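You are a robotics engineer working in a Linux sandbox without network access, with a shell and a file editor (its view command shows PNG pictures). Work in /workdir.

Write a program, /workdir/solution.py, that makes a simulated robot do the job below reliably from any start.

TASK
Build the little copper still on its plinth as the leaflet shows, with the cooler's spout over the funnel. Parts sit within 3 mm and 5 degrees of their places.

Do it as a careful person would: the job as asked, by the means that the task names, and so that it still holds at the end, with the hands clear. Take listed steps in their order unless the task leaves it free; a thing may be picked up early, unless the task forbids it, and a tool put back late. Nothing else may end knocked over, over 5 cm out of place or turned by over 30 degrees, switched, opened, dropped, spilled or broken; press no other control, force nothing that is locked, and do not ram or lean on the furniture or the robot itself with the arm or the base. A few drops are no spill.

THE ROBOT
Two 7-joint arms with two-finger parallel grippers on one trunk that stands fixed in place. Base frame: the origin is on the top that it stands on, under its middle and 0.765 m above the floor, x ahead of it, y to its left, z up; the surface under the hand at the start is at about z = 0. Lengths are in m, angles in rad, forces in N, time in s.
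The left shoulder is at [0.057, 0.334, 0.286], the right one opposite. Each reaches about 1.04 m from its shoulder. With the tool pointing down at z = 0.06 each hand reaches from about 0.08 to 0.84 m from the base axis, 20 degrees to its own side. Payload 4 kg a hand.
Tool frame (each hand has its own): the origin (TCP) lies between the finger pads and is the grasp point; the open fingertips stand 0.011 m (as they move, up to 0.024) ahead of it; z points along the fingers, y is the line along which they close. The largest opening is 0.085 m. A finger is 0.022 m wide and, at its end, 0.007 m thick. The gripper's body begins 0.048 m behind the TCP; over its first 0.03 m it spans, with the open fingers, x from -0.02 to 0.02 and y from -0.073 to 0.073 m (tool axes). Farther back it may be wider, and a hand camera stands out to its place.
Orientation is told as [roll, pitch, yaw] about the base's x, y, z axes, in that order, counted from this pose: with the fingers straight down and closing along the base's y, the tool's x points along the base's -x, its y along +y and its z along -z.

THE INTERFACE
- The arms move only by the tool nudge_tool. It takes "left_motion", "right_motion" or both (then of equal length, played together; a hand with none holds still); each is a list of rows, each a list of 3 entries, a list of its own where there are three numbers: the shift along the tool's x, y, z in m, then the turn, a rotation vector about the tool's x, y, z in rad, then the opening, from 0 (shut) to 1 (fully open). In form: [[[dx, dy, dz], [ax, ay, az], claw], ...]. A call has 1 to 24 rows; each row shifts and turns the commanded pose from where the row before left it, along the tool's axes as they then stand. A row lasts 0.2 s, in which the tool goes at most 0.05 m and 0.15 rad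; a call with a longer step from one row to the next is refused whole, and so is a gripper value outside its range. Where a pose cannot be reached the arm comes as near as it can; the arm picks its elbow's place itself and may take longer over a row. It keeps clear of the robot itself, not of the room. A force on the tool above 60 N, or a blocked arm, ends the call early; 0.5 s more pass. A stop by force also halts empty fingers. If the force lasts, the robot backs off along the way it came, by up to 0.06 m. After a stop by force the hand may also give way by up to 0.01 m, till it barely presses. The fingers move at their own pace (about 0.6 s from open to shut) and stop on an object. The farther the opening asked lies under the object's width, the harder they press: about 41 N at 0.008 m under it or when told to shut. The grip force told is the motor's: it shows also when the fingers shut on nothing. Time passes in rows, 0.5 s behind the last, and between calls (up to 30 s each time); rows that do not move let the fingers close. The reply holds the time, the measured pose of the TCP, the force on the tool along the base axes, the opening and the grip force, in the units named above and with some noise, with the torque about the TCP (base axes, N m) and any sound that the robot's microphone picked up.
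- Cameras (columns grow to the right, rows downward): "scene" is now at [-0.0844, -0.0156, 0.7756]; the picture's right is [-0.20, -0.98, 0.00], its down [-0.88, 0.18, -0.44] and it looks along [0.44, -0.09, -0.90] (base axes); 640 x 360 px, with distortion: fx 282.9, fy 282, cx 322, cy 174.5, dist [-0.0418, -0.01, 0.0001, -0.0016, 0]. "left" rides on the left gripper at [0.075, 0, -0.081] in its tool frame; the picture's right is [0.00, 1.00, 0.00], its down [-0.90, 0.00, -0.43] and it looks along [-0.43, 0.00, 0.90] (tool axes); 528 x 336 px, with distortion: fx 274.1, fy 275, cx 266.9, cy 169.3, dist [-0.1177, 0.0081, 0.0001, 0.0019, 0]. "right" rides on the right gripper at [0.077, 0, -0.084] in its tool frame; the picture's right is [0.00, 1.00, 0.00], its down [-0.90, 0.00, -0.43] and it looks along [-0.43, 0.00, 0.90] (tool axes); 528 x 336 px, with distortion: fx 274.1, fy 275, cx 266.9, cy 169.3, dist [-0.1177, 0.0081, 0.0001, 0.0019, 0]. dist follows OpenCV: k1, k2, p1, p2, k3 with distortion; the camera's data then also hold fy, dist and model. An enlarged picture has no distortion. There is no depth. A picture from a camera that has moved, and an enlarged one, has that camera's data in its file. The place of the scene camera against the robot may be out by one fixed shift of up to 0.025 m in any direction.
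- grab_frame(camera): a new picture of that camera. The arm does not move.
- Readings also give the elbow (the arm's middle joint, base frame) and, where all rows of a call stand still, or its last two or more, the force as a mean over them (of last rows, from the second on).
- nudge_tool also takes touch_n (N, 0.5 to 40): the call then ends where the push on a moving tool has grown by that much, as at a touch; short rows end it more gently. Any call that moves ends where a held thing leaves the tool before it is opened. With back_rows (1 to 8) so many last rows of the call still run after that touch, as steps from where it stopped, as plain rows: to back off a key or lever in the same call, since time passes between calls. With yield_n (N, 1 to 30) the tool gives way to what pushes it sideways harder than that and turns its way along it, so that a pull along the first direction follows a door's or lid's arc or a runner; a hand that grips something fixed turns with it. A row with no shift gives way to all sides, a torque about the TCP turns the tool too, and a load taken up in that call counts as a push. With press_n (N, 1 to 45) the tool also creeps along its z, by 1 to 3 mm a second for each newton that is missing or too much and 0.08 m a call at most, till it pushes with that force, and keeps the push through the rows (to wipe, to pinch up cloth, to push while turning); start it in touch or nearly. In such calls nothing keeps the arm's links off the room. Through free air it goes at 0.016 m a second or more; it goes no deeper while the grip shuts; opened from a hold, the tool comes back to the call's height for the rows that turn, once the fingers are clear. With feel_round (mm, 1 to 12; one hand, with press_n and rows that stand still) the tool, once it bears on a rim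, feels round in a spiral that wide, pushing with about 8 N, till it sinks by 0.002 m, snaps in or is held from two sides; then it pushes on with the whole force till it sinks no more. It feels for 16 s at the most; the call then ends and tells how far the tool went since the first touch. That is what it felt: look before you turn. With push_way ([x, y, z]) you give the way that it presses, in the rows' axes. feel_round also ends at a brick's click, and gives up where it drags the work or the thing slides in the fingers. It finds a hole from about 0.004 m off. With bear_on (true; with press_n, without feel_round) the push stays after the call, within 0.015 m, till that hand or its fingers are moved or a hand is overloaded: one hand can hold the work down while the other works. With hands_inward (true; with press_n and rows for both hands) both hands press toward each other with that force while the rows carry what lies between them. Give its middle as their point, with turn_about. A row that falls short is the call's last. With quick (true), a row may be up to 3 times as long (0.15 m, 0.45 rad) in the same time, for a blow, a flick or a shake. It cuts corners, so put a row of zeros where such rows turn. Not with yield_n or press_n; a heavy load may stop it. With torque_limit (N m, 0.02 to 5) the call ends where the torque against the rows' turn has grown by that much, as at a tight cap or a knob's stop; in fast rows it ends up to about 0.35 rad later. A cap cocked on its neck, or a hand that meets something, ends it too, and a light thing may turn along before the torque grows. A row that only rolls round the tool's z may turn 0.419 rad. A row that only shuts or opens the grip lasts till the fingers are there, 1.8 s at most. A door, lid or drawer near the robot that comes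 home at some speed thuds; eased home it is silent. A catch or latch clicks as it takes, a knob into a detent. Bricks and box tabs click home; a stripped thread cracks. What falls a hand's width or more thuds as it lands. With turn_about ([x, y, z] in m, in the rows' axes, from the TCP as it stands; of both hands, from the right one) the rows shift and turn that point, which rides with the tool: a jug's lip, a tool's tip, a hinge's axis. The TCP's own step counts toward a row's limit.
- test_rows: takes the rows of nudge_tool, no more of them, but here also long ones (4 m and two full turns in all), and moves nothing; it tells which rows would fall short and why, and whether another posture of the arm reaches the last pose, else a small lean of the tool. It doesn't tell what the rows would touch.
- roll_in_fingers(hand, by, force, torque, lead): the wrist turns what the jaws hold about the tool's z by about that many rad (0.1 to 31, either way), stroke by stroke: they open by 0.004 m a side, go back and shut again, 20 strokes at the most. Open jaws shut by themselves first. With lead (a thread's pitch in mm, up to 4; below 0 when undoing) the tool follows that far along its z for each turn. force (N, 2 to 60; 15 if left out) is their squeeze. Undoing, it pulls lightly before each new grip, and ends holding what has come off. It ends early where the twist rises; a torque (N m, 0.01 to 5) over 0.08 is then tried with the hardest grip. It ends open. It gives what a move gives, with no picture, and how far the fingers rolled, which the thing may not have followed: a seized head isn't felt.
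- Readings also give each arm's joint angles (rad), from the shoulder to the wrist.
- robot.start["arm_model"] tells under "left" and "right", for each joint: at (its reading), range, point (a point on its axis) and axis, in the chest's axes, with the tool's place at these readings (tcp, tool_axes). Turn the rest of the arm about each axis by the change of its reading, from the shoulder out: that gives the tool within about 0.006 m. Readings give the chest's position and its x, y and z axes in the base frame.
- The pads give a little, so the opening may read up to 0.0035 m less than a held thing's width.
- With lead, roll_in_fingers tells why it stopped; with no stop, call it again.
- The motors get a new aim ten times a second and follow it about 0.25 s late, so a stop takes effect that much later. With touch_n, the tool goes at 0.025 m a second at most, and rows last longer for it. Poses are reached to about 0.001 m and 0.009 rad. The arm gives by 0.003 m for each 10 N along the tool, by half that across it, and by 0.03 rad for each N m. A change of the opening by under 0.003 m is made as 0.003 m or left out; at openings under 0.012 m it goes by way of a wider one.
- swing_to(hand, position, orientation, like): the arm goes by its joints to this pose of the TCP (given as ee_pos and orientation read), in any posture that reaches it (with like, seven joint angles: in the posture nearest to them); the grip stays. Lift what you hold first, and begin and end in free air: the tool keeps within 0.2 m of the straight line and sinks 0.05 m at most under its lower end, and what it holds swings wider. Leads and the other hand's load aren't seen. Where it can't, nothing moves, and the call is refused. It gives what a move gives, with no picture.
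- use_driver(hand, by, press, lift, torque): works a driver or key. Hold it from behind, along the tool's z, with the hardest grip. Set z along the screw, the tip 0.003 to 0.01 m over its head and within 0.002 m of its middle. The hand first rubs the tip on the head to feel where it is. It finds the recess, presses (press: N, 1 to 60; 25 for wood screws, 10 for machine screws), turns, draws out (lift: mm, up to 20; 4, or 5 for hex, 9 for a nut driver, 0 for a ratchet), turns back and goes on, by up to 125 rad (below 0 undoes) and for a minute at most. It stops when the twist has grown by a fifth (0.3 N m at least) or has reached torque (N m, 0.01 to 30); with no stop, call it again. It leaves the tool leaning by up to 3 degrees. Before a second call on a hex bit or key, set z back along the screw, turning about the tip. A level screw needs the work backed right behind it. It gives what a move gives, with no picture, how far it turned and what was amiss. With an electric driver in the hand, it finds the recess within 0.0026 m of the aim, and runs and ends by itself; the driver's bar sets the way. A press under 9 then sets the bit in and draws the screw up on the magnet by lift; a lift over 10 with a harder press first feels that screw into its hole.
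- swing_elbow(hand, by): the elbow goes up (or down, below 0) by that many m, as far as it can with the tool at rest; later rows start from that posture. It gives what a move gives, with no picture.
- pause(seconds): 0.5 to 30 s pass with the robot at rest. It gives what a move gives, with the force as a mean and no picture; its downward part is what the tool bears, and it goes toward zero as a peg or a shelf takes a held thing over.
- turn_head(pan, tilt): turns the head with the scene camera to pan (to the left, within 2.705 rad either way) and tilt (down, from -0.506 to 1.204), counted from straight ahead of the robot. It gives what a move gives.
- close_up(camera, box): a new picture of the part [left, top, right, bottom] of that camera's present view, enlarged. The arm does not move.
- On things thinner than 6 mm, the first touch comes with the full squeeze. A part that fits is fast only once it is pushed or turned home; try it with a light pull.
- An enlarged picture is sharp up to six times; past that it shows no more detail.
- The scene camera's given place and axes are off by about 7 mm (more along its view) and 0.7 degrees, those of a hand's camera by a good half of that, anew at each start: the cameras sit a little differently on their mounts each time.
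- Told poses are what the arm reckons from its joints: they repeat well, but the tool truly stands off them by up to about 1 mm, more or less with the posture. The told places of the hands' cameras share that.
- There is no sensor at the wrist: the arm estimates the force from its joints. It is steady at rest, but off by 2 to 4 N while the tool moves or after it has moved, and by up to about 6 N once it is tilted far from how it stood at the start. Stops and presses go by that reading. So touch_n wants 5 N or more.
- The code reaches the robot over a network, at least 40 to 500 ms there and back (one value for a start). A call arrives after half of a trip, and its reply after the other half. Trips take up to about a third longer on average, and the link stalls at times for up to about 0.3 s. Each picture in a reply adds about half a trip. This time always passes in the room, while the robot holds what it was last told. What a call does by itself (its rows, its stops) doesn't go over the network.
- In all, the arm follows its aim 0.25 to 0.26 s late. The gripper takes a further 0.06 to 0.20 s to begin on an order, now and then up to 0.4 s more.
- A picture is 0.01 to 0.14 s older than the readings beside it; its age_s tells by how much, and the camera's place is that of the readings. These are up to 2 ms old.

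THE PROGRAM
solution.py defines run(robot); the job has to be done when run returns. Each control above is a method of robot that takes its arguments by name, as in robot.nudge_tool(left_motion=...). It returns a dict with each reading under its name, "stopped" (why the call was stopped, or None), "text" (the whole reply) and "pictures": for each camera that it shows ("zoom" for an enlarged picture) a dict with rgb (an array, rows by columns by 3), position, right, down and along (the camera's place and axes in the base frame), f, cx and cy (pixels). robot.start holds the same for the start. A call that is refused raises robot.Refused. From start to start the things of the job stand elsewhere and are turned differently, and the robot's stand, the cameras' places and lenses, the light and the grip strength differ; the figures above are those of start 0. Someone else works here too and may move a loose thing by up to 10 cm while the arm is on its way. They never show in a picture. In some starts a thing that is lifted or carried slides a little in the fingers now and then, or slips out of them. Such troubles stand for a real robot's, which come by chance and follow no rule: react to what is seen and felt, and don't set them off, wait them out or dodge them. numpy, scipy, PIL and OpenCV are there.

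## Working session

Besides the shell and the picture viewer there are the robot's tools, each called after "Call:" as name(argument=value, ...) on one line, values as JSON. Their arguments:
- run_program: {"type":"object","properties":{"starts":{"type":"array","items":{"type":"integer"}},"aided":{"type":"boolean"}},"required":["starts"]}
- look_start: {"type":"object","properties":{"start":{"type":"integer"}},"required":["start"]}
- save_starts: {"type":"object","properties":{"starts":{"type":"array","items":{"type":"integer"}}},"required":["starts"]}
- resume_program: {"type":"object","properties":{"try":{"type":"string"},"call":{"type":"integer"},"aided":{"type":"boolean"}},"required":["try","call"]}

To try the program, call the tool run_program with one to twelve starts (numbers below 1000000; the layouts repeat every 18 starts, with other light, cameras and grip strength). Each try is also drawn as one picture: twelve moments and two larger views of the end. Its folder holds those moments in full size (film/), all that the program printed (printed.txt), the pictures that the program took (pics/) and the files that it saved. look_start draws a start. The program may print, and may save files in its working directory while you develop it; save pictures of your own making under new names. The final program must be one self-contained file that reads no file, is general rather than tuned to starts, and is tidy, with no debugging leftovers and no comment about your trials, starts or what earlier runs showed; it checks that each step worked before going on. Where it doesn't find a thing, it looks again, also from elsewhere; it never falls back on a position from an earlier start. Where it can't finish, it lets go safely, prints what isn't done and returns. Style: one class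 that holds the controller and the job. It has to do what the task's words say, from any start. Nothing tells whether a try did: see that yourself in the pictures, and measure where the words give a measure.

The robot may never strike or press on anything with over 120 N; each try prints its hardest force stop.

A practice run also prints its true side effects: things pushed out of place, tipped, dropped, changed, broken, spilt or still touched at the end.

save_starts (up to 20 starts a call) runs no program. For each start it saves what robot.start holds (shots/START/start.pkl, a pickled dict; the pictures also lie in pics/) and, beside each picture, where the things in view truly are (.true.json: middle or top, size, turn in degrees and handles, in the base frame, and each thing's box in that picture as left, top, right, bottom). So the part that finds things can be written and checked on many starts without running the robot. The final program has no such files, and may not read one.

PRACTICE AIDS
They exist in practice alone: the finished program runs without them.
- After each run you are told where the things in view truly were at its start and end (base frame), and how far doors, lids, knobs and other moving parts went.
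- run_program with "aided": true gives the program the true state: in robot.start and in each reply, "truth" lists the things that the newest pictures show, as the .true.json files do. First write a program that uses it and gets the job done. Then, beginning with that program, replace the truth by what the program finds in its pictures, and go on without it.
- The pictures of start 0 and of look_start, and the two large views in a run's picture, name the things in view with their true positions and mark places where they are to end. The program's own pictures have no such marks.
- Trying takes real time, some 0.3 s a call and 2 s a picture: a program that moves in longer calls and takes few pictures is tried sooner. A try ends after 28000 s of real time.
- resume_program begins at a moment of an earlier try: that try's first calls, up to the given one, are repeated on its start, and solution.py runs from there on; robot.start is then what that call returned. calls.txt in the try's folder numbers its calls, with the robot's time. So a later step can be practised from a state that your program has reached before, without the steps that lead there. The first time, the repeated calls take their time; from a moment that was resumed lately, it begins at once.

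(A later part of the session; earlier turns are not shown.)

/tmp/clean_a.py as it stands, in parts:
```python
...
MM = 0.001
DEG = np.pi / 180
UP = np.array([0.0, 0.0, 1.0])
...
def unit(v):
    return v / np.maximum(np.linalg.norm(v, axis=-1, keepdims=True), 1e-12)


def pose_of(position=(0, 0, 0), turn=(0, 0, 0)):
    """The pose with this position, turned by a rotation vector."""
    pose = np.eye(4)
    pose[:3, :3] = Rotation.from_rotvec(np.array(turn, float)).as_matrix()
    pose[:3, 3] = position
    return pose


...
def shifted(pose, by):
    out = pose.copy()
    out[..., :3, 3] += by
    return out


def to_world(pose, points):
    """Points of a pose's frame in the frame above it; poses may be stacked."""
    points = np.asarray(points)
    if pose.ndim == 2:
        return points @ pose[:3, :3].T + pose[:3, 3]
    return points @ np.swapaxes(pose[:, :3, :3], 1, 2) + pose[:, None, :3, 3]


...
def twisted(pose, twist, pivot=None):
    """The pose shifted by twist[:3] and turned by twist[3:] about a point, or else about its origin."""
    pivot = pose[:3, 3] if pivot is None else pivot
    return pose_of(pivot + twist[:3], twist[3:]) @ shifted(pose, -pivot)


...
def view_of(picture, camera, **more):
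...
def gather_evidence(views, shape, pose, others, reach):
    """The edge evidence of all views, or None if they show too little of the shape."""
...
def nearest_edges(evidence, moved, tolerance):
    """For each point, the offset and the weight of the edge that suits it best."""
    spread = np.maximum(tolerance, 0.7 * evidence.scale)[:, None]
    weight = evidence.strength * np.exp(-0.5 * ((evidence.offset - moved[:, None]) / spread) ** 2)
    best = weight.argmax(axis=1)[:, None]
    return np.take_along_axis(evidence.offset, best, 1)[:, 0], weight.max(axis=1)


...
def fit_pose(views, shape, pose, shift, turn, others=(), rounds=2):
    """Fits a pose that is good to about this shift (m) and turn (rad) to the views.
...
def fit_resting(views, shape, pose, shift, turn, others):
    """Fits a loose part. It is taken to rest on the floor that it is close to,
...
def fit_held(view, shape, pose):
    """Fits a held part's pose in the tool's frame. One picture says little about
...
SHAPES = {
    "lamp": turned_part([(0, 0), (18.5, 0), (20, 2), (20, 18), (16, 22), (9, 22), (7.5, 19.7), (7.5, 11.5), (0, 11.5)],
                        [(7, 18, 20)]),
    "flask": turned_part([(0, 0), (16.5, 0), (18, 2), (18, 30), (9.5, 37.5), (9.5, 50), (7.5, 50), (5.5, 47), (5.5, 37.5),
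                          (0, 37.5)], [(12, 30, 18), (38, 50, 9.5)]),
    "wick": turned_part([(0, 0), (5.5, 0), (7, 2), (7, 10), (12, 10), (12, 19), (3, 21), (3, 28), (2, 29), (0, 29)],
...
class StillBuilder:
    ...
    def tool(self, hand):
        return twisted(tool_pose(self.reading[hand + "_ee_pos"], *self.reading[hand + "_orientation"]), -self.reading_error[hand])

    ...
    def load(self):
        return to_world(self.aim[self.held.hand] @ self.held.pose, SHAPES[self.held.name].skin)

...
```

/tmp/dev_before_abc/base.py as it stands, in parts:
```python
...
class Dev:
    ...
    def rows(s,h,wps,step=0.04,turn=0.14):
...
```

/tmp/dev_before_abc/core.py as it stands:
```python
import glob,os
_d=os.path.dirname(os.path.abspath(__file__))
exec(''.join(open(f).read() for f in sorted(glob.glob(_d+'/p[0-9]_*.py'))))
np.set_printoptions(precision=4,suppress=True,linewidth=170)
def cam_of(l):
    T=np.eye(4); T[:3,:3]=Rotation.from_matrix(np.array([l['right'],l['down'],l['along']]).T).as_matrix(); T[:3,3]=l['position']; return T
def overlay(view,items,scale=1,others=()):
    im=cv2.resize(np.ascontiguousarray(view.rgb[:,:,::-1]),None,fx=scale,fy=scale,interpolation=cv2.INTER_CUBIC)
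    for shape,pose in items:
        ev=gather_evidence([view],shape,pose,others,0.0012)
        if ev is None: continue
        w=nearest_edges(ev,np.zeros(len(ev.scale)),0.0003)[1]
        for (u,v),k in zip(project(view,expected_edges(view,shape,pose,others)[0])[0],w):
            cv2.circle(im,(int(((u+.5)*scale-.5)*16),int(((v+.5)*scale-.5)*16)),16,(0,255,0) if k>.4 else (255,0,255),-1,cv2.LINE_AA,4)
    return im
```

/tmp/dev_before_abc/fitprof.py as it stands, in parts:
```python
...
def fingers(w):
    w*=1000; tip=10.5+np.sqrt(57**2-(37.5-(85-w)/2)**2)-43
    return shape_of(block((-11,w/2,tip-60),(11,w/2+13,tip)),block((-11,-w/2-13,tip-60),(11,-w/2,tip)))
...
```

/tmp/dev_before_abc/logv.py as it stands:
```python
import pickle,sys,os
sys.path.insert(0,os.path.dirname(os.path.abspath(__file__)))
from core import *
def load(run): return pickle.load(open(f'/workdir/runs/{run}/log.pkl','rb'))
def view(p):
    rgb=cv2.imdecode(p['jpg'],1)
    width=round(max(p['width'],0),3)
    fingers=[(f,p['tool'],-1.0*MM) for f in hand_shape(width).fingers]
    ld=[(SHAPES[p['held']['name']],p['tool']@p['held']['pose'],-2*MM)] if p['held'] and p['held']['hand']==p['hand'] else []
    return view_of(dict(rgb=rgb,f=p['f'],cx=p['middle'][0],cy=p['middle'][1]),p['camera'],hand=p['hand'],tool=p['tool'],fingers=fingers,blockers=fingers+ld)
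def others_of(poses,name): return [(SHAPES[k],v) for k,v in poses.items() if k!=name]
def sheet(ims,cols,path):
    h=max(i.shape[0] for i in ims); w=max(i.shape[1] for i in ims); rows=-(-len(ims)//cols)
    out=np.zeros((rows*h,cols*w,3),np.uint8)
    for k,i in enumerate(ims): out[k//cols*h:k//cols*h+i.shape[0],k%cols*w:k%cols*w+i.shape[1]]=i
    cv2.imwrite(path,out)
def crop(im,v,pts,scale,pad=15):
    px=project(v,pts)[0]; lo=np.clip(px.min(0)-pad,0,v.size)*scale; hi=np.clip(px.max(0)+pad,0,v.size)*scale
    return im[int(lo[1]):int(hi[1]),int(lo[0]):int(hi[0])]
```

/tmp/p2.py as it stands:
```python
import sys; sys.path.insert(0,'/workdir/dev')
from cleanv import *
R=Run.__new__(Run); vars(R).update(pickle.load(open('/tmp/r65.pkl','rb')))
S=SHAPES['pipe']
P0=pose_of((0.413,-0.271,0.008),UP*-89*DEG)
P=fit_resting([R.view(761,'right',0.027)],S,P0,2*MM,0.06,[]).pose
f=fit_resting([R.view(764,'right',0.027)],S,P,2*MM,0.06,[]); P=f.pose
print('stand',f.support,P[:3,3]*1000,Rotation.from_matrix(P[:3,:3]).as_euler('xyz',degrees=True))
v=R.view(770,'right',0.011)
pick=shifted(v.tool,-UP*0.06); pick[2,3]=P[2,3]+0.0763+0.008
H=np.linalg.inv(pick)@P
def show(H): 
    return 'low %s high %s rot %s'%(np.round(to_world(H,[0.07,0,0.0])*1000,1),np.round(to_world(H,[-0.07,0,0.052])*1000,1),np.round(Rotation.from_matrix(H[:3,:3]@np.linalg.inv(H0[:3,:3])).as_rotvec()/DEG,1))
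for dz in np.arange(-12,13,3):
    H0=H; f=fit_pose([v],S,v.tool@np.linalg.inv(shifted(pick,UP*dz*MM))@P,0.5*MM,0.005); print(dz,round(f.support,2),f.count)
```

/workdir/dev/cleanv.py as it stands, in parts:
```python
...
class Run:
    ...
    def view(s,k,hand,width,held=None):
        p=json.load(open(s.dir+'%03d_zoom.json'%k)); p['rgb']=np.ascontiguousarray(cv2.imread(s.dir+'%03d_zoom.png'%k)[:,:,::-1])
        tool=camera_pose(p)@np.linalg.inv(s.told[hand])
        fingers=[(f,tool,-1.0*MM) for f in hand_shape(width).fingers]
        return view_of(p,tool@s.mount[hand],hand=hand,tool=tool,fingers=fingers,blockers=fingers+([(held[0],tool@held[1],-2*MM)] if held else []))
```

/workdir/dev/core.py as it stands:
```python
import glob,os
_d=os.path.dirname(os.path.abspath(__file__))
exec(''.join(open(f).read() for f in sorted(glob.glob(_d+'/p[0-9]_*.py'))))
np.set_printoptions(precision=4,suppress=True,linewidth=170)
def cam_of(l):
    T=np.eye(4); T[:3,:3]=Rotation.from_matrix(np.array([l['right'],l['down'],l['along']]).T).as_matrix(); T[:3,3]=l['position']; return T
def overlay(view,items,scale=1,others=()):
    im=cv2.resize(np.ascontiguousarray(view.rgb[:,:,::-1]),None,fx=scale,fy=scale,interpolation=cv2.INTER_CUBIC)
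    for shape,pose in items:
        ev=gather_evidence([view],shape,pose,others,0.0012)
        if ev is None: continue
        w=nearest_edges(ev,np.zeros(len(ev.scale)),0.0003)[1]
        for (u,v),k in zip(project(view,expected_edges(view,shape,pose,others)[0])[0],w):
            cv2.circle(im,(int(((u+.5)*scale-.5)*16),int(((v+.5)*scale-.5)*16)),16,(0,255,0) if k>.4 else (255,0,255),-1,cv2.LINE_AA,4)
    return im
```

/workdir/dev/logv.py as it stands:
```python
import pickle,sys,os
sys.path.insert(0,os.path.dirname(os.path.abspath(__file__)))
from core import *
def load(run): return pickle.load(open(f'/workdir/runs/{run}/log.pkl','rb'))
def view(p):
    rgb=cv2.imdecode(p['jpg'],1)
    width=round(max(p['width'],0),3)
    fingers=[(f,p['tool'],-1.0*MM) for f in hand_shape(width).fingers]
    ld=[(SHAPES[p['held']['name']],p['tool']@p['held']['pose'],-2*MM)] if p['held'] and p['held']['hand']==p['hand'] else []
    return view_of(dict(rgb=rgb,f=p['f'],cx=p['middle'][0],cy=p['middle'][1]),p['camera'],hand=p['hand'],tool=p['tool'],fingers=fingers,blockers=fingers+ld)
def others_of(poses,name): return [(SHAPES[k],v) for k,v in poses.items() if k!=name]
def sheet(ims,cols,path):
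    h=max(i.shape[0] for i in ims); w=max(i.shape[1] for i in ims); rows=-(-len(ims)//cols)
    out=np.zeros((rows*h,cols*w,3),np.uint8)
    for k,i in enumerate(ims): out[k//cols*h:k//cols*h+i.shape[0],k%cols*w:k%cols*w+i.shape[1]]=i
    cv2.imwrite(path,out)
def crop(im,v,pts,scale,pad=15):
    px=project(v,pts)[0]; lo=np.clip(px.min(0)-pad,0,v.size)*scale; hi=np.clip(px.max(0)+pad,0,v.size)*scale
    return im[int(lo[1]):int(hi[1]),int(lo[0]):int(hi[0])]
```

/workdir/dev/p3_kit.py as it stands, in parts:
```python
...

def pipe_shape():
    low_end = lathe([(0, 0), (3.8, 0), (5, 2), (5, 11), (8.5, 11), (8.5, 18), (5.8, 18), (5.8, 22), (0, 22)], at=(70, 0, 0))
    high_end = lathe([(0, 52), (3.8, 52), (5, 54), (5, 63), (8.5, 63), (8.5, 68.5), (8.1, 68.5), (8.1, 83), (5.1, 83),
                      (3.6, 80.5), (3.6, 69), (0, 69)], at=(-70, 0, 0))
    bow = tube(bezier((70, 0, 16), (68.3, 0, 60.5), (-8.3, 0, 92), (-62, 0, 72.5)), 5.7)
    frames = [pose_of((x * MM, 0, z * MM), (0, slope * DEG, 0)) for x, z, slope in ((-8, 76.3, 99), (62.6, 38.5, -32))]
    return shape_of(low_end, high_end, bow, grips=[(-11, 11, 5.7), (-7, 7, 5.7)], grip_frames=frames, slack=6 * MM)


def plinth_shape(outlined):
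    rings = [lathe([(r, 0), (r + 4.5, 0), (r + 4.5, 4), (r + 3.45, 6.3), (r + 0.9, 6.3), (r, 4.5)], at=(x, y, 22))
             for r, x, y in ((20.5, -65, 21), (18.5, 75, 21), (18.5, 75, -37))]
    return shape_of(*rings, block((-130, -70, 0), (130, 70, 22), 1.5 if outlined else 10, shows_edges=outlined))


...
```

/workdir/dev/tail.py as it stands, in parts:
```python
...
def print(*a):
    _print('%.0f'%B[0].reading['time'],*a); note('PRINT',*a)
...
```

```bash
cd /workdir && export OMP_NUM_THREADS=1 OPENBLAS_NUM_THREADS=1 && cat > /tmp/p4.py <<'E'
exec(open('/tmp/p2.py').read().split("for dz in")[0])
pick=shifted(v.tool,-UP*0.0609)
H=np.linalg.inv(pick)@P; H[1,3]=0
H0=H.copy(); ims=[]
for margin in (-1,0):
  H=H0
  for k in (770,776,786,806,824,827,837,847):
    v=R.view(k,'right',0.011); v.fingers=[(a,b,margin*MM) for a,b,c in v.fingers[:2]]; v.blockers=v.fingers
    to=np.linalg.inv(v.tool); vv=Record(**{**vars(v),'camera':to@v.camera,'blockers':[(o,to@w,d) for o,w,d in v.fingers]})
    a=fit_pose([vv],S,H,np.array([1.2,0.6,0.8])*MM,[0.01,0.025,0.01]); b=fit_pose([vv],S,H,np.array([4,1,6])*MM,[0.03,0.15,0.06],rounds=3)
    f=fit_held(v,S,H)
    print(k,'tight %.2f/%d'%(a.support,a.count),show(a.pose),'| slid %.2f/%d'%(b.support,b.count),show(b.pose),'| ->',f.support==b.support)
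    if k in (770,776) and margin:
        for Q in (None,H0,a.pose,b.pose):
            im=overlay(v,[] if Q is None else [(S,v.tool@Q)],3); ims.append(im[:,im.shape[1]//2-100:im.shape[1]//2+100])
    H=f.pose
sheet(ims,8,'/tmp/v1.png')
E
python /tmp/p4.py
```

```text
stand 0.4348367116057827 [ 413.6589 -272.7118    7.9986] [ -0.0007  -0.001  -88.9328]
770 tight 0.40/223 low [63.3 -0.6 98.4] high [-70.7  -0.3  32.5] rot [-0.1  0.3 -0.3] | slid 0.50/251 low [ 62.    0.9 101.2] high [-70.2   0.6  31.6] rot [-2.3 -1.3 -1.1] | -> False
776 tight 0.47/226 low [64.3 -0.7 97.5] high [-70.5  -0.2  33.1] rot [-0.1  0.9 -0.3] | slid 0.57/225 low [70.9  0.1 88.4] high [-67.7   0.   32.7] rot [-0.9  4.6 -0.4] | -> False
786 tight 0.33/226 low [64.7 -1.  97.3] high [-70.3  -0.   33.5] rot [-0.1  1.2 -0.5] | slid 0.59/245 low [67.3 -0.3 84.7] high [-71.5  -0.2  29.6] rot [-0.6  4.8 -0.3] | -> True
806 tight 0.58/254 low [67.8 -0.3 84.2] high [-71.4  -0.2  30. ] rot [-0.7  5.2 -0.4] | slid 0.56/224 low [69.3  0.  85.4] high [-69.1  -0.1  29.1] rot [-1.   4.3 -0.4] | -> False
824 tight 0.57/243 low [68.8 -0.1 83.7] high [-71.   -0.1  31. ] rot [-0.8  5.8 -0.4] | slid 0.55/219 low [71.5  0.1 84.1] high [-67.2   0.   28.6] rot [-1.   4.6 -0.4] | -> False
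827 tight 0.38/279 low [67.9 -0.  84.2] high [-71.9  -0.8  31.7] rot [-1.2  5.8 -0.3] | slid 0.54/252 low [62.9  0.8 93.4] high [-72.5  -0.4  30.3] rot [-2.2  1.5 -0.6] | -> False
837 tight 0.40/271 low [67.  -0.2 84.5] high [-72.   -0.9  29.9] rot [-1.4  5.  -0.4] | slid 0.55/240 low [62.1  1.  95. ] high [-70.3  -0.3  25.9] rot [-2.4 -1.1 -0.7] | -> True
847 tight 0.54/242 low [63.4  0.6 94.5] high [-69.5  -0.1  26.4] rot [-2.3 -0.7 -1. ] | slid 0.57/241 low [64.3  0.7 94. ] high [-70.3   0.9  29.3] rot [-2.8  0.8 -1.5] | -> False
770 tight 0.34/287 low [62.9 -0.5 98.6] high [-70.8  -0.5  32. ] rot [-0.2 -0.1 -0.1] | slid 0.52/301 low [ 61.1   1.  103.6] high [-67.7   0.3  27.9] rot [-2.4 -4.  -1. ] | -> True
776 tight 0.42/308 low [ 61.3   1.9 103.5] high [-67.7   0.2  28.3] rot [-2.3 -3.8 -0.5] | slid 0.53/288 low [70.6  1.2 90.8] high [-66.6   0.2  31.8] rot [-2.   3.2 -0.6] | -> False
786 tight 0.41/307 low [ 60.8   1.9 103.7] high [-67.7   0.4  27.6] rot [-2.2 -4.2 -0.6] | slid 0.51/282 low [68.2  0.9 91.3] high [-66.5   0.3  26.7] rot [-1.9  0.8 -0.7] | -> False
806 tight 0.43/306 low [ 60.5   2.1 103.8] high [-67.7   0.4  27.3] rot [-2.4 -4.4 -0.6] | slid 0.53/281 low [68.1  1.1 91.2] high [-66.6   0.4  26.8] rot [-2.1  0.9 -0.7] | -> False
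824 tight 0.42/300 low [ 60.3   2.1 104.1] high [-67.7   0.8  27.2] rot [-2.3 -4.5 -0.7] | slid 0.54/262 low [67.5  1.  89.6] high [-67.    0.6  24.7] rot [-2.   0.7 -0.8] | -> False
827 tight 0.47/287 low [ 60.7   1.4 103.8] high [-67.5   0.1  27.3] rot [-2.7 -4.4 -0.9] | slid 0.54/277 low [ 60.5   1.6 101.9] high [-66.5   0.4  23.3] rot [-3.  -5.3 -1.2] | -> False
837 tight 0.49/290 low [ 60.7   1.5 103.7] high [-67.5   0.2  27.2] rot [-2.8 -4.4 -1. ] | slid 0.57/279 low [ 60.7   1.6 101.8] high [-66.9   0.4  24.3] rot [-3.  -4.8 -1.2] | -> False
847 tight 0.47/302 low [ 62.4   0.9 103. ] high [-66.7   0.2  28. ] rot [-2.6 -3.7 -1.2] | slid 0.57/284 low [ 62.6   0.8 100.5] high [-66.2   0.1  24.9] rot [-2.5 -4.  -1.1] | -> False
```

View /tmp/v1.png

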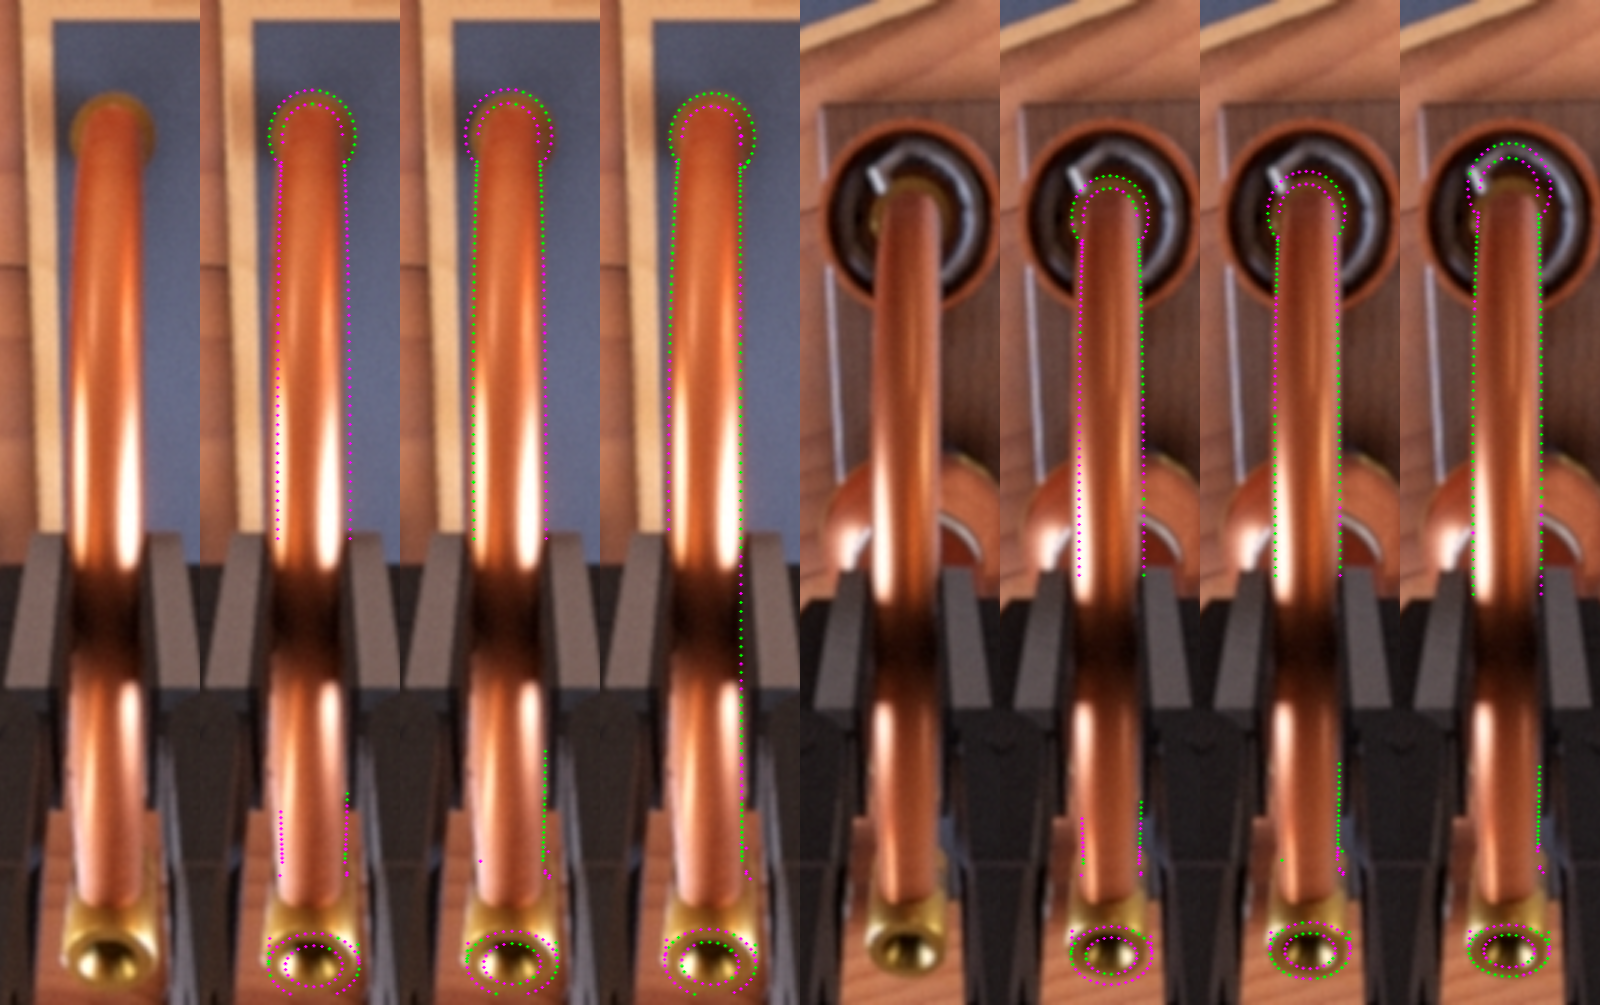

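```bash
cd /workdir && export OMP_NUM_THREADS=1 OPENBLAS_NUM_THREADS=1 && cat > /tmp/sl.py <<'E'
import sys; sys.path.insert(0,'/workdir/dev')
from cleanv import *
rng=np.random.default_rng(1)
def both(v,S,H):
    to=np.linalg.inv(v.tool); vv=Record(**{**vars(v),'camera':to@v.camera,'blockers':[(o,to@w,d) for o,w,d in v.fingers[:2]]})
    out=[]
    for f in (fit_pose([vv],S,H,np.array([1.2,0.6,0.8])*MM,[0.01,0.025,0.01]),fit_pose([vv],S,H,np.array([4,1,6])*MM,[0.03,0.15,0.06],rounds=3),
              fit_pose([vv],S,H,np.array([4,0.6,6])*MM,[0.01,0.1,0.01],rounds=3)):
        ev=gather_evidence([vv],S,f.pose,(),1.2*MM)
        sup=[np.average(nearest_edges(ev,0*ev.scale,t*MM)[1],weights=ev.share) if ev else 0 for t in (0.3,0.5,0.7,1.0)]
        out.append(dict(pose=f.pose,sup=sup,count=f.count))
    return dict(fits=out,H=H,eye=vv.camera[:3,3],up=to[:3,2])
def blurred(p):
    rgb=cv2.imdecode(p['jpg'],1).astype(np.float32)/255
    rgb=cv2.GaussianBlur(rgb**2.2,(0,0),0.9*p['f']/274)**(1/2.2)
    return {**p,'jpg':cv2.imencode('.png',(rgb*255).astype(np.uint8))[1]}
res=[]
for run in sys.argv[2:]:
    if run=='65':
        R=Run.__new__(Run); vars(R).update(pickle.load(open('/tmp/r65.pkl','rb'))); S=SHAPES['pipe']
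        P=fit_resting([R.view(764,'right',0.027)],S,pose_of((0.4136,-0.2727,0.008),UP*-89*DEG),2*MM,0.06,[]).pose
        H=np.linalg.inv(shifted(R.view(770,'right',0.011).tool,-UP*0.0609))@P; H[1,3]=0
        for k in (770,776,786,796,806,817,824,827,834,837):
            res.append(dict(run=run,i=k,name='pipe',kind='asis',true=H,**both(R.view(k,'right',0.011),S,H)))
        continue
    L=load(run); pics=L['pics']
    for i,p in enumerate(pics[:-1]):
        h=p['held']
        if not h or h['hand']!=p['hand']: continue
        prev=pics[i-1]['held']; nxt=pics[i+1]['held']
        if prev and nxt and np.allclose(nxt['pose'],h['pose']): continue   # the look from beside
        S=SHAPES[h['name']]; v=view(p); base=dict(run=run,i=i,name=h['name'])
        r=both(v,S,h['pose']); res.append(dict(base,kind='asis',true=h['pose'],**r))
        if r['fits'][0]['sup'][0]<r['fits'][1]['sup'][0]-0.06 or not (h['name']=='pipe' or rng.random()<0.3): continue
        vb=view(blurred(p)); res.append(dict(base,kind='blur',true=h['pose'],**both(vb,S,h['pose'])))
        d=rng.uniform(3,7)*MM; Hs=twisted(h['pose'],np.r_[r['up']*d,0,rng.normal()*0.02,0],np.zeros(3))
        res.append(dict(base,kind='slide',true=h['pose'],**both(v,S,Hs))); res.append(dict(base,kind='blurslide',true=h['pose'],**both(vb,S,Hs)))
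    pickle.dump(res,open(sys.argv[1],'wb'))
pickle.dump(res,open(sys.argv[1],'wb')); print('done',len(res))
E
(nohup python /tmp/sl.py /tmp/sl1.pkl 65 027_start46 027_start49 027_start50 027_start51 027_start52 028_start35 028_start43 028_start59 028_start61 > /tmp/a1.txt 2>&1 &); (nohup python /tmp/sl.py /tmp/sl2.pkl 023_start18 023_start19 023_start20 023_start21 023_start22 024_start24 024_start26 024_start27 024_start29 024_start30 > /tmp/a2.txt 2>&1 &) ; for i in $(seq 56); do pgrep -f sl.py >/dev/null || break; sleep 10; done; cat /tmp/a1.txt /tmp/a2.txt; ls -la /tmp/sl?.pkl
```

```text
done 580
done 663
-rw-r--r-- 1 agent agent 595474 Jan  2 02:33 /tmp/sl1.pkl
-rw-r--r-- 1 agent agent 681118 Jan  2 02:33 /tmp/sl2.pkl
```

```bash
cd /workdir && export OMP_NUM_THREADS=1 OPENBLAS_NUM_THREADS=1 && cat > /tmp/sl2.py <<'E'
import sys; sys.path.insert(0,'/workdir/dev')
from logv import *
np.set_printoptions(precision=1)
res=pickle.load(open('/tmp/sl1.pkl','rb'))+pickle.load(open('/tmp/sl2.pkl','rb'))
def err(r,P):
    S=SHAPES[r['name']]
    pts=np.array([[0.07,0,0],[-0.07,0,0.052]]) if r['name']=='pipe' else np.zeros((1,3))
    return np.linalg.norm(to_world(P,pts)-to_world(r['true'],pts),axis=1).max()*1000
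def choose(r,w,t,lo,hi):
    a,b=r['fits'][0],r['fits'][w]; S=SHAPES[r['name']]; c=to_world(r['H'],S.centre)
    sight=unit(c-r['eye']); slide=to_world(b['pose'],S.centre)-c
    likely=slide@r['up']<1*MM<np.linalg.norm(np.cross(slide,sight))
    gain=min(b['sup'][k]-a['sup'][k] for k in t)
    if gain>(lo if likely else hi): return b['pose'],True
    gap=(to_world(a['pose'],S.centre)-c)@sight
    return shifted(a['pose'],-sight*np.clip(0.7*gap,-MM,MM)),False
if __name__=='__main__':
  for pipe in (False,True):
    print('pipe' if pipe else 'others',Counter(r['kind'] for r in res if (r['name']=='pipe')==pipe))
    for w,t,lo,hi in [(1,[0],.06,.2),(1,[1],.06,.2),(1,[2],.06,.2),(1,[3],.06,.2),(1,[2],.04,.15),(2,[0],.06,.2),(2,[1],.06,.2),(2,[2],.06,.2),(2,[2],.04,.15),(2,[3],.04,.15),(2,[2],.03,.1)]:
        out=[]
        for kind in ('asis','blur','slide','blurslide'):
            e=np.array([(err(r,(c:=choose(r,w,t,lo,hi))[0]),c[1]) for r in res if r['kind']==kind and (r['name']=='pipe')==pipe])
            out.append('%s acc %d >2.5:%d >4:%d'%(kind,e[:,1].sum(),(e[:,0]>2.5).sum(),(e[:,0]>4).sum()))
        print(w,t,lo,hi,' | '.join(out))
E
python /tmp/sl2.py
```

```text
others Counter({'asis': 565, 'blur': 186, 'slide': 186, 'blurslide': 186})
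1 [0] 0.06 0.2 asis acc 7 >2.5:6 >4:4 | blur acc 3 >2.5:0 >4:0 | slide acc 162 >2.5:6 >4:1 | blurslide acc 171 >2.5:15 >4:5
1 [1] 0.06 0.2 asis acc 5 >2.5:6 >4:3 | blur acc 0 >2.5:0 >4:0 | slide acc 154 >2.5:11 >4:2 | blurslide acc 163 >2.5:17 >4:4
1 [2] 0.06 0.2 asis acc 4 >2.5:5 >4:3 | blur acc 0 >2.5:0 >4:0 | slide acc 152 >2.5:13 >4:3 | blurslide acc 158 >2.5:21 >4:4
1 [3] 0.06 0.2 asis acc 4 >2.5:5 >4:3 | blur acc 0 >2.5:0 >4:0 | slide acc 144 >2.5:21 >4:5 | blurslide acc 144 >2.5:33 >4:10
1 [2] 0.04 0.15 asis acc 4 >2.5:5 >4:3 | blur acc 1 >2.5:1 >4:1 | slide acc 154 >2.5:11 >4:2 | blurslide acc 166 >2.5:16 >4:4
2 [0] 0.06 0.2 asis acc 6 >2.5:6 >4:4 | blur acc 0 >2.5:0 >4:0 | slide acc 163 >2.5:6 >4:1 | blurslide acc 168 >2.5:15 >4:5
2 [1] 0.06 0.2 asis acc 5 >2.5:6 >4:3 | blur acc 0 >2.5:0 >4:0 | slide acc 154 >2.5:12 >4:2 | blurslide acc 161 >2.5:17 >4:4
2 [2] 0.06 0.2 asis acc 4 >2.5:5 >4:3 | blur acc 0 >2.5:0 >4:0 | slide acc 152 >2.5:14 >4:3 | blurslide acc 155 >2.5:22 >4:5
2 [2] 0.04 0.15 asis acc 4 >2.5:5 >4:3 | blur acc 0 >2.5:0 >4:0 | slide acc 154 >2.5:12 >4:2 | blurslide acc 164 >2.5:17 >4:4
2 [3] 0.04 0.15 asis acc 4 >2.5:5 >4:3 | blur acc 0 >2.5:0 >4:0 | slide acc 152 >2.5:14 >4:2 | blurslide acc 152 >2.5:26 >4:7
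2 [2] 0.03 0.1 asis acc 5 >2.5:6 >4:3 | blur acc 1 >2.5:1 >4:1 | slide acc 155 >2.5:11 >4:1 | blurslide acc 169 >2.5:14 >4:3
pipe Counter({'asis': 48, 'blur': 24, 'slide': 24, 'blurslide': 24})
1 [0] 0.06 0.2 asis acc 4 >2.5:4 >4:4 | blur acc 1 >2.5:1 >4:1 | slide acc 3 >2.5:23 >4:20 | blurslide acc 8 >2.5:23 >4:21
1 [1] 0.06 0.2 asis acc 3 >2.5:3 >4:3 | blur acc 0 >2.5:0 >4:0 | slide acc 2 >2.5:23 >4:20 | blurslide acc 7 >2.5:23 >4:20
1 [2] 0.06 0.2 asis acc 0 >2.5:0 >4:0 | blur acc 0 >2.5:0 >4:0 | slide acc 2 >2.5:23 >4:20 | blurslide acc 4 >2.5:23 >4:21
1 [3] 0.06 0.2 asis acc 0 >2.5:0 >4:0 | blur acc 0 >2.5:0 >4:0 | slide acc 1 >2.5:23 >4:20 | blurslide acc 2 >2.5:23 >4:20
1 [2] 0.04 0.15 asis acc 5 >2.5:5 >4:5 | blur acc 0 >2.5:0 >4:0 | slide acc 3 >2.5:23 >4:20 | blurslide acc 7 >2.5:23 >4:20
2 [0] 0.06 0.2 asis acc 1 >2.5:1 >4:1 | blur acc 0 >2.5:0 >4:0 | slide acc 2 >2.5:23 >4:20 | blurslide acc 9 >2.5:23 >4:22
2 [1] 0.06 0.2 asis acc 1 >2.5:1 >4:1 | blur acc 0 >2.5:0 >4:0 | slide acc 2 >2.5:23 >4:19 | blurslide acc 8 >2.5:23 >4:21
2 [2] 0.06 0.2 asis acc 0 >2.5:0 >4:0 | blur acc 0 >2.5:0 >4:0 | slide acc 1 >2.5:23 >4:20 | blurslide acc 7 >2.5:23 >4:21
2 [2] 0.04 0.15 asis acc 2 >2.5:2 >4:2 | blur acc 0 >2.5:0 >4:0 | slide acc 4 >2.5:23 >4:19 | blurslide acc 8 >2.5:23 >4:21
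2 [3] 0.04 0.15 asis acc 0 >2.5:0 >4:0 | blur acc 0 >2.5:0 >4:0 | slide acc 2 >2.5:23 >4:20 | blurslide acc 7 >2.5:23 >4:21
2 [2] 0.03 0.1 asis acc 5 >2.5:5 >4:5 | blur acc 0 >2.5:0 >4:0 | slide acc 5 >2.5:23 >4:19 | blurslide acc 8 >2.5:23 >4:21
```

```bash
cd /workdir && export OMP_NUM_THREADS=1 OPENBLAS_NUM_THREADS=1 && cat > /tmp/p5.py <<'E'
import sys; sys.path.insert(0,'/workdir/dev')
from cleanv import *
import core, inspect
src=open('/workdir/dev/p3_kit.py').read(); src=src[src.index('def pipe_shape'):src.index('def plinth_shape')]
def variant(r,collar=8.5):
    d=dict(vars(core)); exec(src.replace('72.5)), 5.7)','72.5)), %s)'%r).replace('(8.5,','(%s,'%collar),d); return d['pipe_shape']()
items=[]
R=Run.__new__(Run); vars(R).update(pickle.load(open('/tmp/r65.pkl','rb'))); S=SHAPES['pipe']
P=fit_resting([R.view(764,'right',0.027)],S,pose_of((0.4136,-0.2727,0.008),UP*-89*DEG),2*MM,0.06,[]).pose
H=np.linalg.inv(shifted(R.view(770,'right',0.011).tool,-UP*0.0609))@P; H[1,3]=0
items.append(('65',[(R.view(k,'right',0.011),H) for k in (770,776,786)]))
for run in '027_start46 027_start49 027_start50 027_start51 027_start52 028_start35 028_start43 028_start59 028_start61 023_start22 024_start24 024_start30'.split():
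    L=load(run); ps=[p for p in L['pics'] if p['held'] and p['held']['name']=='pipe']
    items.append((run,[(view(p),ps[0]['held']['pose']) for p in ps[:3]]))
if __name__=='__main__':
  V={r:variant(r) for r in (5.5,5.7,5.85,6.0,6.15,6.3)}
  for run,vs in items:
    out=[]
    for r,S in V.items():
        s=[]
        for v,H in vs:
            to=np.linalg.inv(v.tool); vv=Record(**{**vars(v),'camera':to@v.camera,'blockers':[(o,to@w,d) for o,w,d in v.fingers[:2]]})
            s.append(fit_pose([vv],S,H,np.array([1.2,0.6,0.8])*MM,[0.01,0.025,0.01]).support)
        out.append('%.2f'%np.mean(s))
    print(run,out)
E
python /tmp/p5.py; grep -h "w 1[01]\.[0-9]/[34]" runs/028_start61/log.txt | tail -3 | cut -c1-170
```

```text
65 ['0.39', '0.41', '0.43', '0.45', '0.47', '0.45']
027_start46 ['0.53', '0.59', '0.64', '0.65', '0.60', '0.55']
027_start49 ['0.55', '0.63', '0.64', '0.63', '0.63', '0.58']
027_start50 ['0.58', '0.59', '0.66', '0.71', '0.68', '0.61']
027_start51 ['0.58', '0.64', '0.63', '0.61', '0.60', '0.56']
027_start52 ['0.60', '0.66', '0.68', '0.68', '0.64', '0.60']
028_start35 ['0.63', '0.62', '0.65', '0.70', '0.67', '0.61']
028_start43 ['0.59', '0.59', '0.55', '0.59', '0.58', '0.55']
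028_start59 ['0.55', '0.59', '0.61', '0.66', '0.66', '0.62']
028_start61 ['0.55', '0.58', '0.58', '0.62', '0.61', '0.57']
023_start22 ['0.49', '0.54', '0.55', '0.54', '0.52', '0.52']
024_start24 ['0.46', '0.53', '0.56', '0.55', '0.53', '0.49']
024_start30 ['0.55', '0.57', '0.58', '0.63', '0.63', '0.57']
 760.2 c454   move r 1 touch ok z 265.6 err [-0.1  -0.02  0.04] [0.03 1.81 0.78] F [-0.5 -1.9  1.6] w 11.5/41 q [-0.1, 0.5, -1.3, 1.8, 0.5, 1.4, 0.2]
 761.2 c455   move r 1 touch ok z 261.9 err [-0.35 -0.24  0.34] [2.03 1.76 0.78] F [ 2.5 -2.   0.3] w 11.5/41 q [-0.1, 0.5, -1.3, 1.8, 0.5, 1.4, 0.2]
 762.8 c456   move r 1 touch SHORT stopped in row 5 (right hand): the force on the tool changed by as much as  z 259.2 err [-0.05  0.16  5.64] [-2.03 -0.12  0.98] F [ 1.3
```

```bash
cd /workdir && export OMP_NUM_THREADS=1 OPENBLAS_NUM_THREADS=1 && cat > /tmp/p6.py <<'E'
exec(open('/tmp/p5.py').read().split("if __name__")[0])
np.set_printoptions(precision=1)
def blur(v):
    rgb=cv2.GaussianBlur((v.rgb.astype(np.float32)/255)**2.2,(0,0),0.9*v.f/274)**(1/2.2)
    return view_of(dict(rgb=(rgb*255).astype(np.uint8),f=v.f,cx=v.middle[0],cy=v.middle[1]),v.camera,hand=v.hand,tool=v.tool,fingers=v.fingers)
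def sparse(S,k):
    bow=S.bodies[2]; e=bow.edges
    return Record(**{**vars(S),'bodies':(*S.bodies[:2],Record(distance=bow.distance,skin=bow.skin,edges=lambda eye:tuple(x[::k] for x in e(eye))))})
S6=variant(6.0)
ends=np.array([[0.07,0,0],[-0.07,0,0.052]])
cases=[]
for run,vs in items:
    for j,(v,H) in enumerate(vs):
        if j==1 and run!='65': continue
        cases.append((v,H)); 
        if run!='65': cases.append((blur(v),H))
print(len(cases))
for label,S,sh,tu in [('r6',S6,[4,1,6],[.03,.15,.06]),('r6 narrow',S6,[4,.6,6],[.01,.1,.01]),('r6 sp3 narrow',sparse(S6,3),[4,.6,6],[.01,.1,.01]),('r6 sp3 z',sparse(S6,3),[1.5,.6,6],[.01,.04,.01]),('r6 z',S6,[1.5,.6,6],[.01,.04,.01])][int(sys.argv[1])::2]:
    rng=np.random.default_rng(0); rows=[]
    for v,H in cases:
        to=np.linalg.inv(v.tool); vv=Record(**{**vars(v),'camera':to@v.camera,'blockers':[(o,to@w,d) for o,w,d in v.fingers[:2]]})
        for d in (0,rng.uniform(3,7)*MM):
            Hs=twisted(H,np.r_[to[:3,2]*d,0,rng.normal()*0.015*(d>0),0],np.zeros(3))
            fs=[fit_pose([vv],S,Hs,np.array([1.2,0.6,0.8])*MM,[0.01,0.025,0.01]),fit_pose([vv],S,Hs,np.array(sh)*MM,tu,rounds=3)]
            row=[d>0]
            for f in fs:
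                ev=gather_evidence([vv],S,f.pose,(),1.2*MM); e=(to_world(v.tool@f.pose,ends)-to_world(v.tool@H,ends))*1000
                row+=[f.support,np.average(nearest_edges(ev,0*ev.scale,0.7*MM)[1],weights=ev.share),np.linalg.norm(e[:,:2],axis=1).max(),np.abs(e[:,2]).max()]
            rows.append(row)
    a=np.array(rows)
    for s in (0,1):
        b=a[a[:,0]==s]; q=lambda x:' '.join('%.2f'%y for y in np.percentile(x,[0,10,50,90,100]))
        print(label,'slide' if s else 'still','\n  gain fine',q(b[:,5]-b[:,1]),'coarse',q(b[:,6]-b[:,2]),'sup',q(b[:,1]),'\n  tight lat',q(b[:,3]),'z',q(b[:,4]),'| slid lat',q(b[:,7]),'z',q(b[:,8]),flush=True)
E
(python /tmp/p6.py 0 > /tmp/a1.txt 2>&1 & python /tmp/p6.py 1 > /tmp/a2.txt 2>&1; wait); cat /tmp/a1.txt /tmp/a2.txt
```

```text
51
r6 still 
  gain fine -0.04 -0.01 0.01 0.05 0.13 coarse -0.05 -0.02 0.01 0.02 0.13 sup 0.36 0.51 0.60 0.69 0.77 
  tight lat 0.11 0.35 0.58 0.89 1.43 z 0.03 0.09 0.30 0.73 2.31 | slid lat 0.40 0.79 1.58 5.00 7.34 z 0.11 0.39 2.42 5.34 8.24
r6 slide 
  gain fine -0.01 0.02 0.10 0.17 0.27 coarse -0.02 0.01 0.05 0.13 0.23 sup 0.37 0.40 0.50 0.59 0.68 
  tight lat 0.46 0.59 1.03 2.19 2.83 z 3.32 3.87 5.73 8.17 9.65 | slid lat 0.54 0.89 4.21 7.01 11.25 z 0.96 1.66 4.82 9.66 15.35
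r6 sp3 narrow still 
  gain fine -0.07 -0.04 0.00 0.03 0.15 coarse -0.05 -0.03 -0.00 0.03 0.16 sup 0.28 0.44 0.55 0.65 0.71 
  tight lat 0.11 0.32 0.49 0.89 1.75 z 0.05 0.11 0.29 0.70 2.03 | slid lat 0.17 0.32 1.84 4.79 6.65 z 0.20 0.81 2.12 5.29 8.56
r6 sp3 narrow slide 
  gain fine -0.09 0.02 0.09 0.16 0.27 coarse -0.07 0.00 0.04 0.10 0.27 sup 0.26 0.37 0.48 0.57 0.67 
  tight lat 0.35 0.54 0.95 1.97 2.81 z 3.19 3.86 5.63 8.03 9.62 | slid lat 0.37 0.46 3.69 5.86 8.29 z 1.02 1.80 4.16 9.45 12.72
r6 z still 
  gain fine -0.07 -0.02 0.00 0.02 0.11 coarse -0.03 -0.02 -0.00 0.02 0.10 sup 0.36 0.51 0.60 0.69 0.77 
  tight lat 0.11 0.35 0.58 0.89 1.43 z 0.03 0.09 0.30 0.73 2.31 | slid lat 0.14 0.36 0.58 1.42 1.83 z 0.09 0.34 1.03 3.05 4.39
r6 z slide 
  gain fine -0.04 0.02 0.10 0.17 0.26 coarse -0.09 0.01 0.06 0.11 0.22 sup 0.37 0.40 0.50 0.59 0.68 
  tight lat 0.46 0.59 1.03 2.19 2.83 z 3.32 3.87 5.73 8.17 9.65 | slid lat 0.25 0.39 0.86 2.68 3.52 z 0.25 0.64 1.71 3.64 4.51
51
r6 narrow still 
  gain fine -0.04 -0.02 0.01 0.03 0.10 coarse -0.03 -0.01 0.00 0.03 0.10 sup 0.36 0.51 0.60 0.69 0.77 
  tight lat 0.11 0.35 0.58 0.89 1.43 z 0.03 0.09 0.30 0.73 2.31 | slid lat 0.33 0.46 2.19 4.79 5.99 z 0.22 0.64 2.27 5.22 8.39
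r6 narrow slide 
  gain fine -0.02 0.02 0.09 0.17 0.28 coarse -0.09 0.00 0.06 0.11 0.23 sup 0.37 0.40 0.50 0.59 0.68 
  tight lat 0.46 0.59 1.03 2.19 2.83 z 3.32 3.87 5.73 8.17 9.65 | slid lat 0.32 0.51 3.57 7.07 11.59 z 0.32 1.53 3.59 8.94 11.79
r6 sp3 z still 
  gain fine -0.07 -0.03 0.00 0.02 0.15 coarse -0.04 -0.03 -0.00 0.01 0.15 sup 0.28 0.44 0.55 0.65 0.71 
  tight lat 0.11 0.32 0.49 0.89 1.75 z 0.05 0.11 0.29 0.70 2.03 | slid lat 0.12 0.28 0.48 1.47 2.48 z 0.18 0.49 0.95 3.24 4.65
r6 sp3 z slide 
  gain fine -0.06 0.02 0.07 0.16 0.26 coarse -0.04 0.01 0.04 0.10 0.25 sup 0.26 0.37 0.48 0.57 0.67 
  tight lat 0.35 0.54 0.95 1.97 2.81 z 3.19 3.86 5.63 8.03 9.62 | slid lat 0.17 0.39 0.84 2.52 3.64 z 0.48 0.90 1.87 4.02 5.44
```

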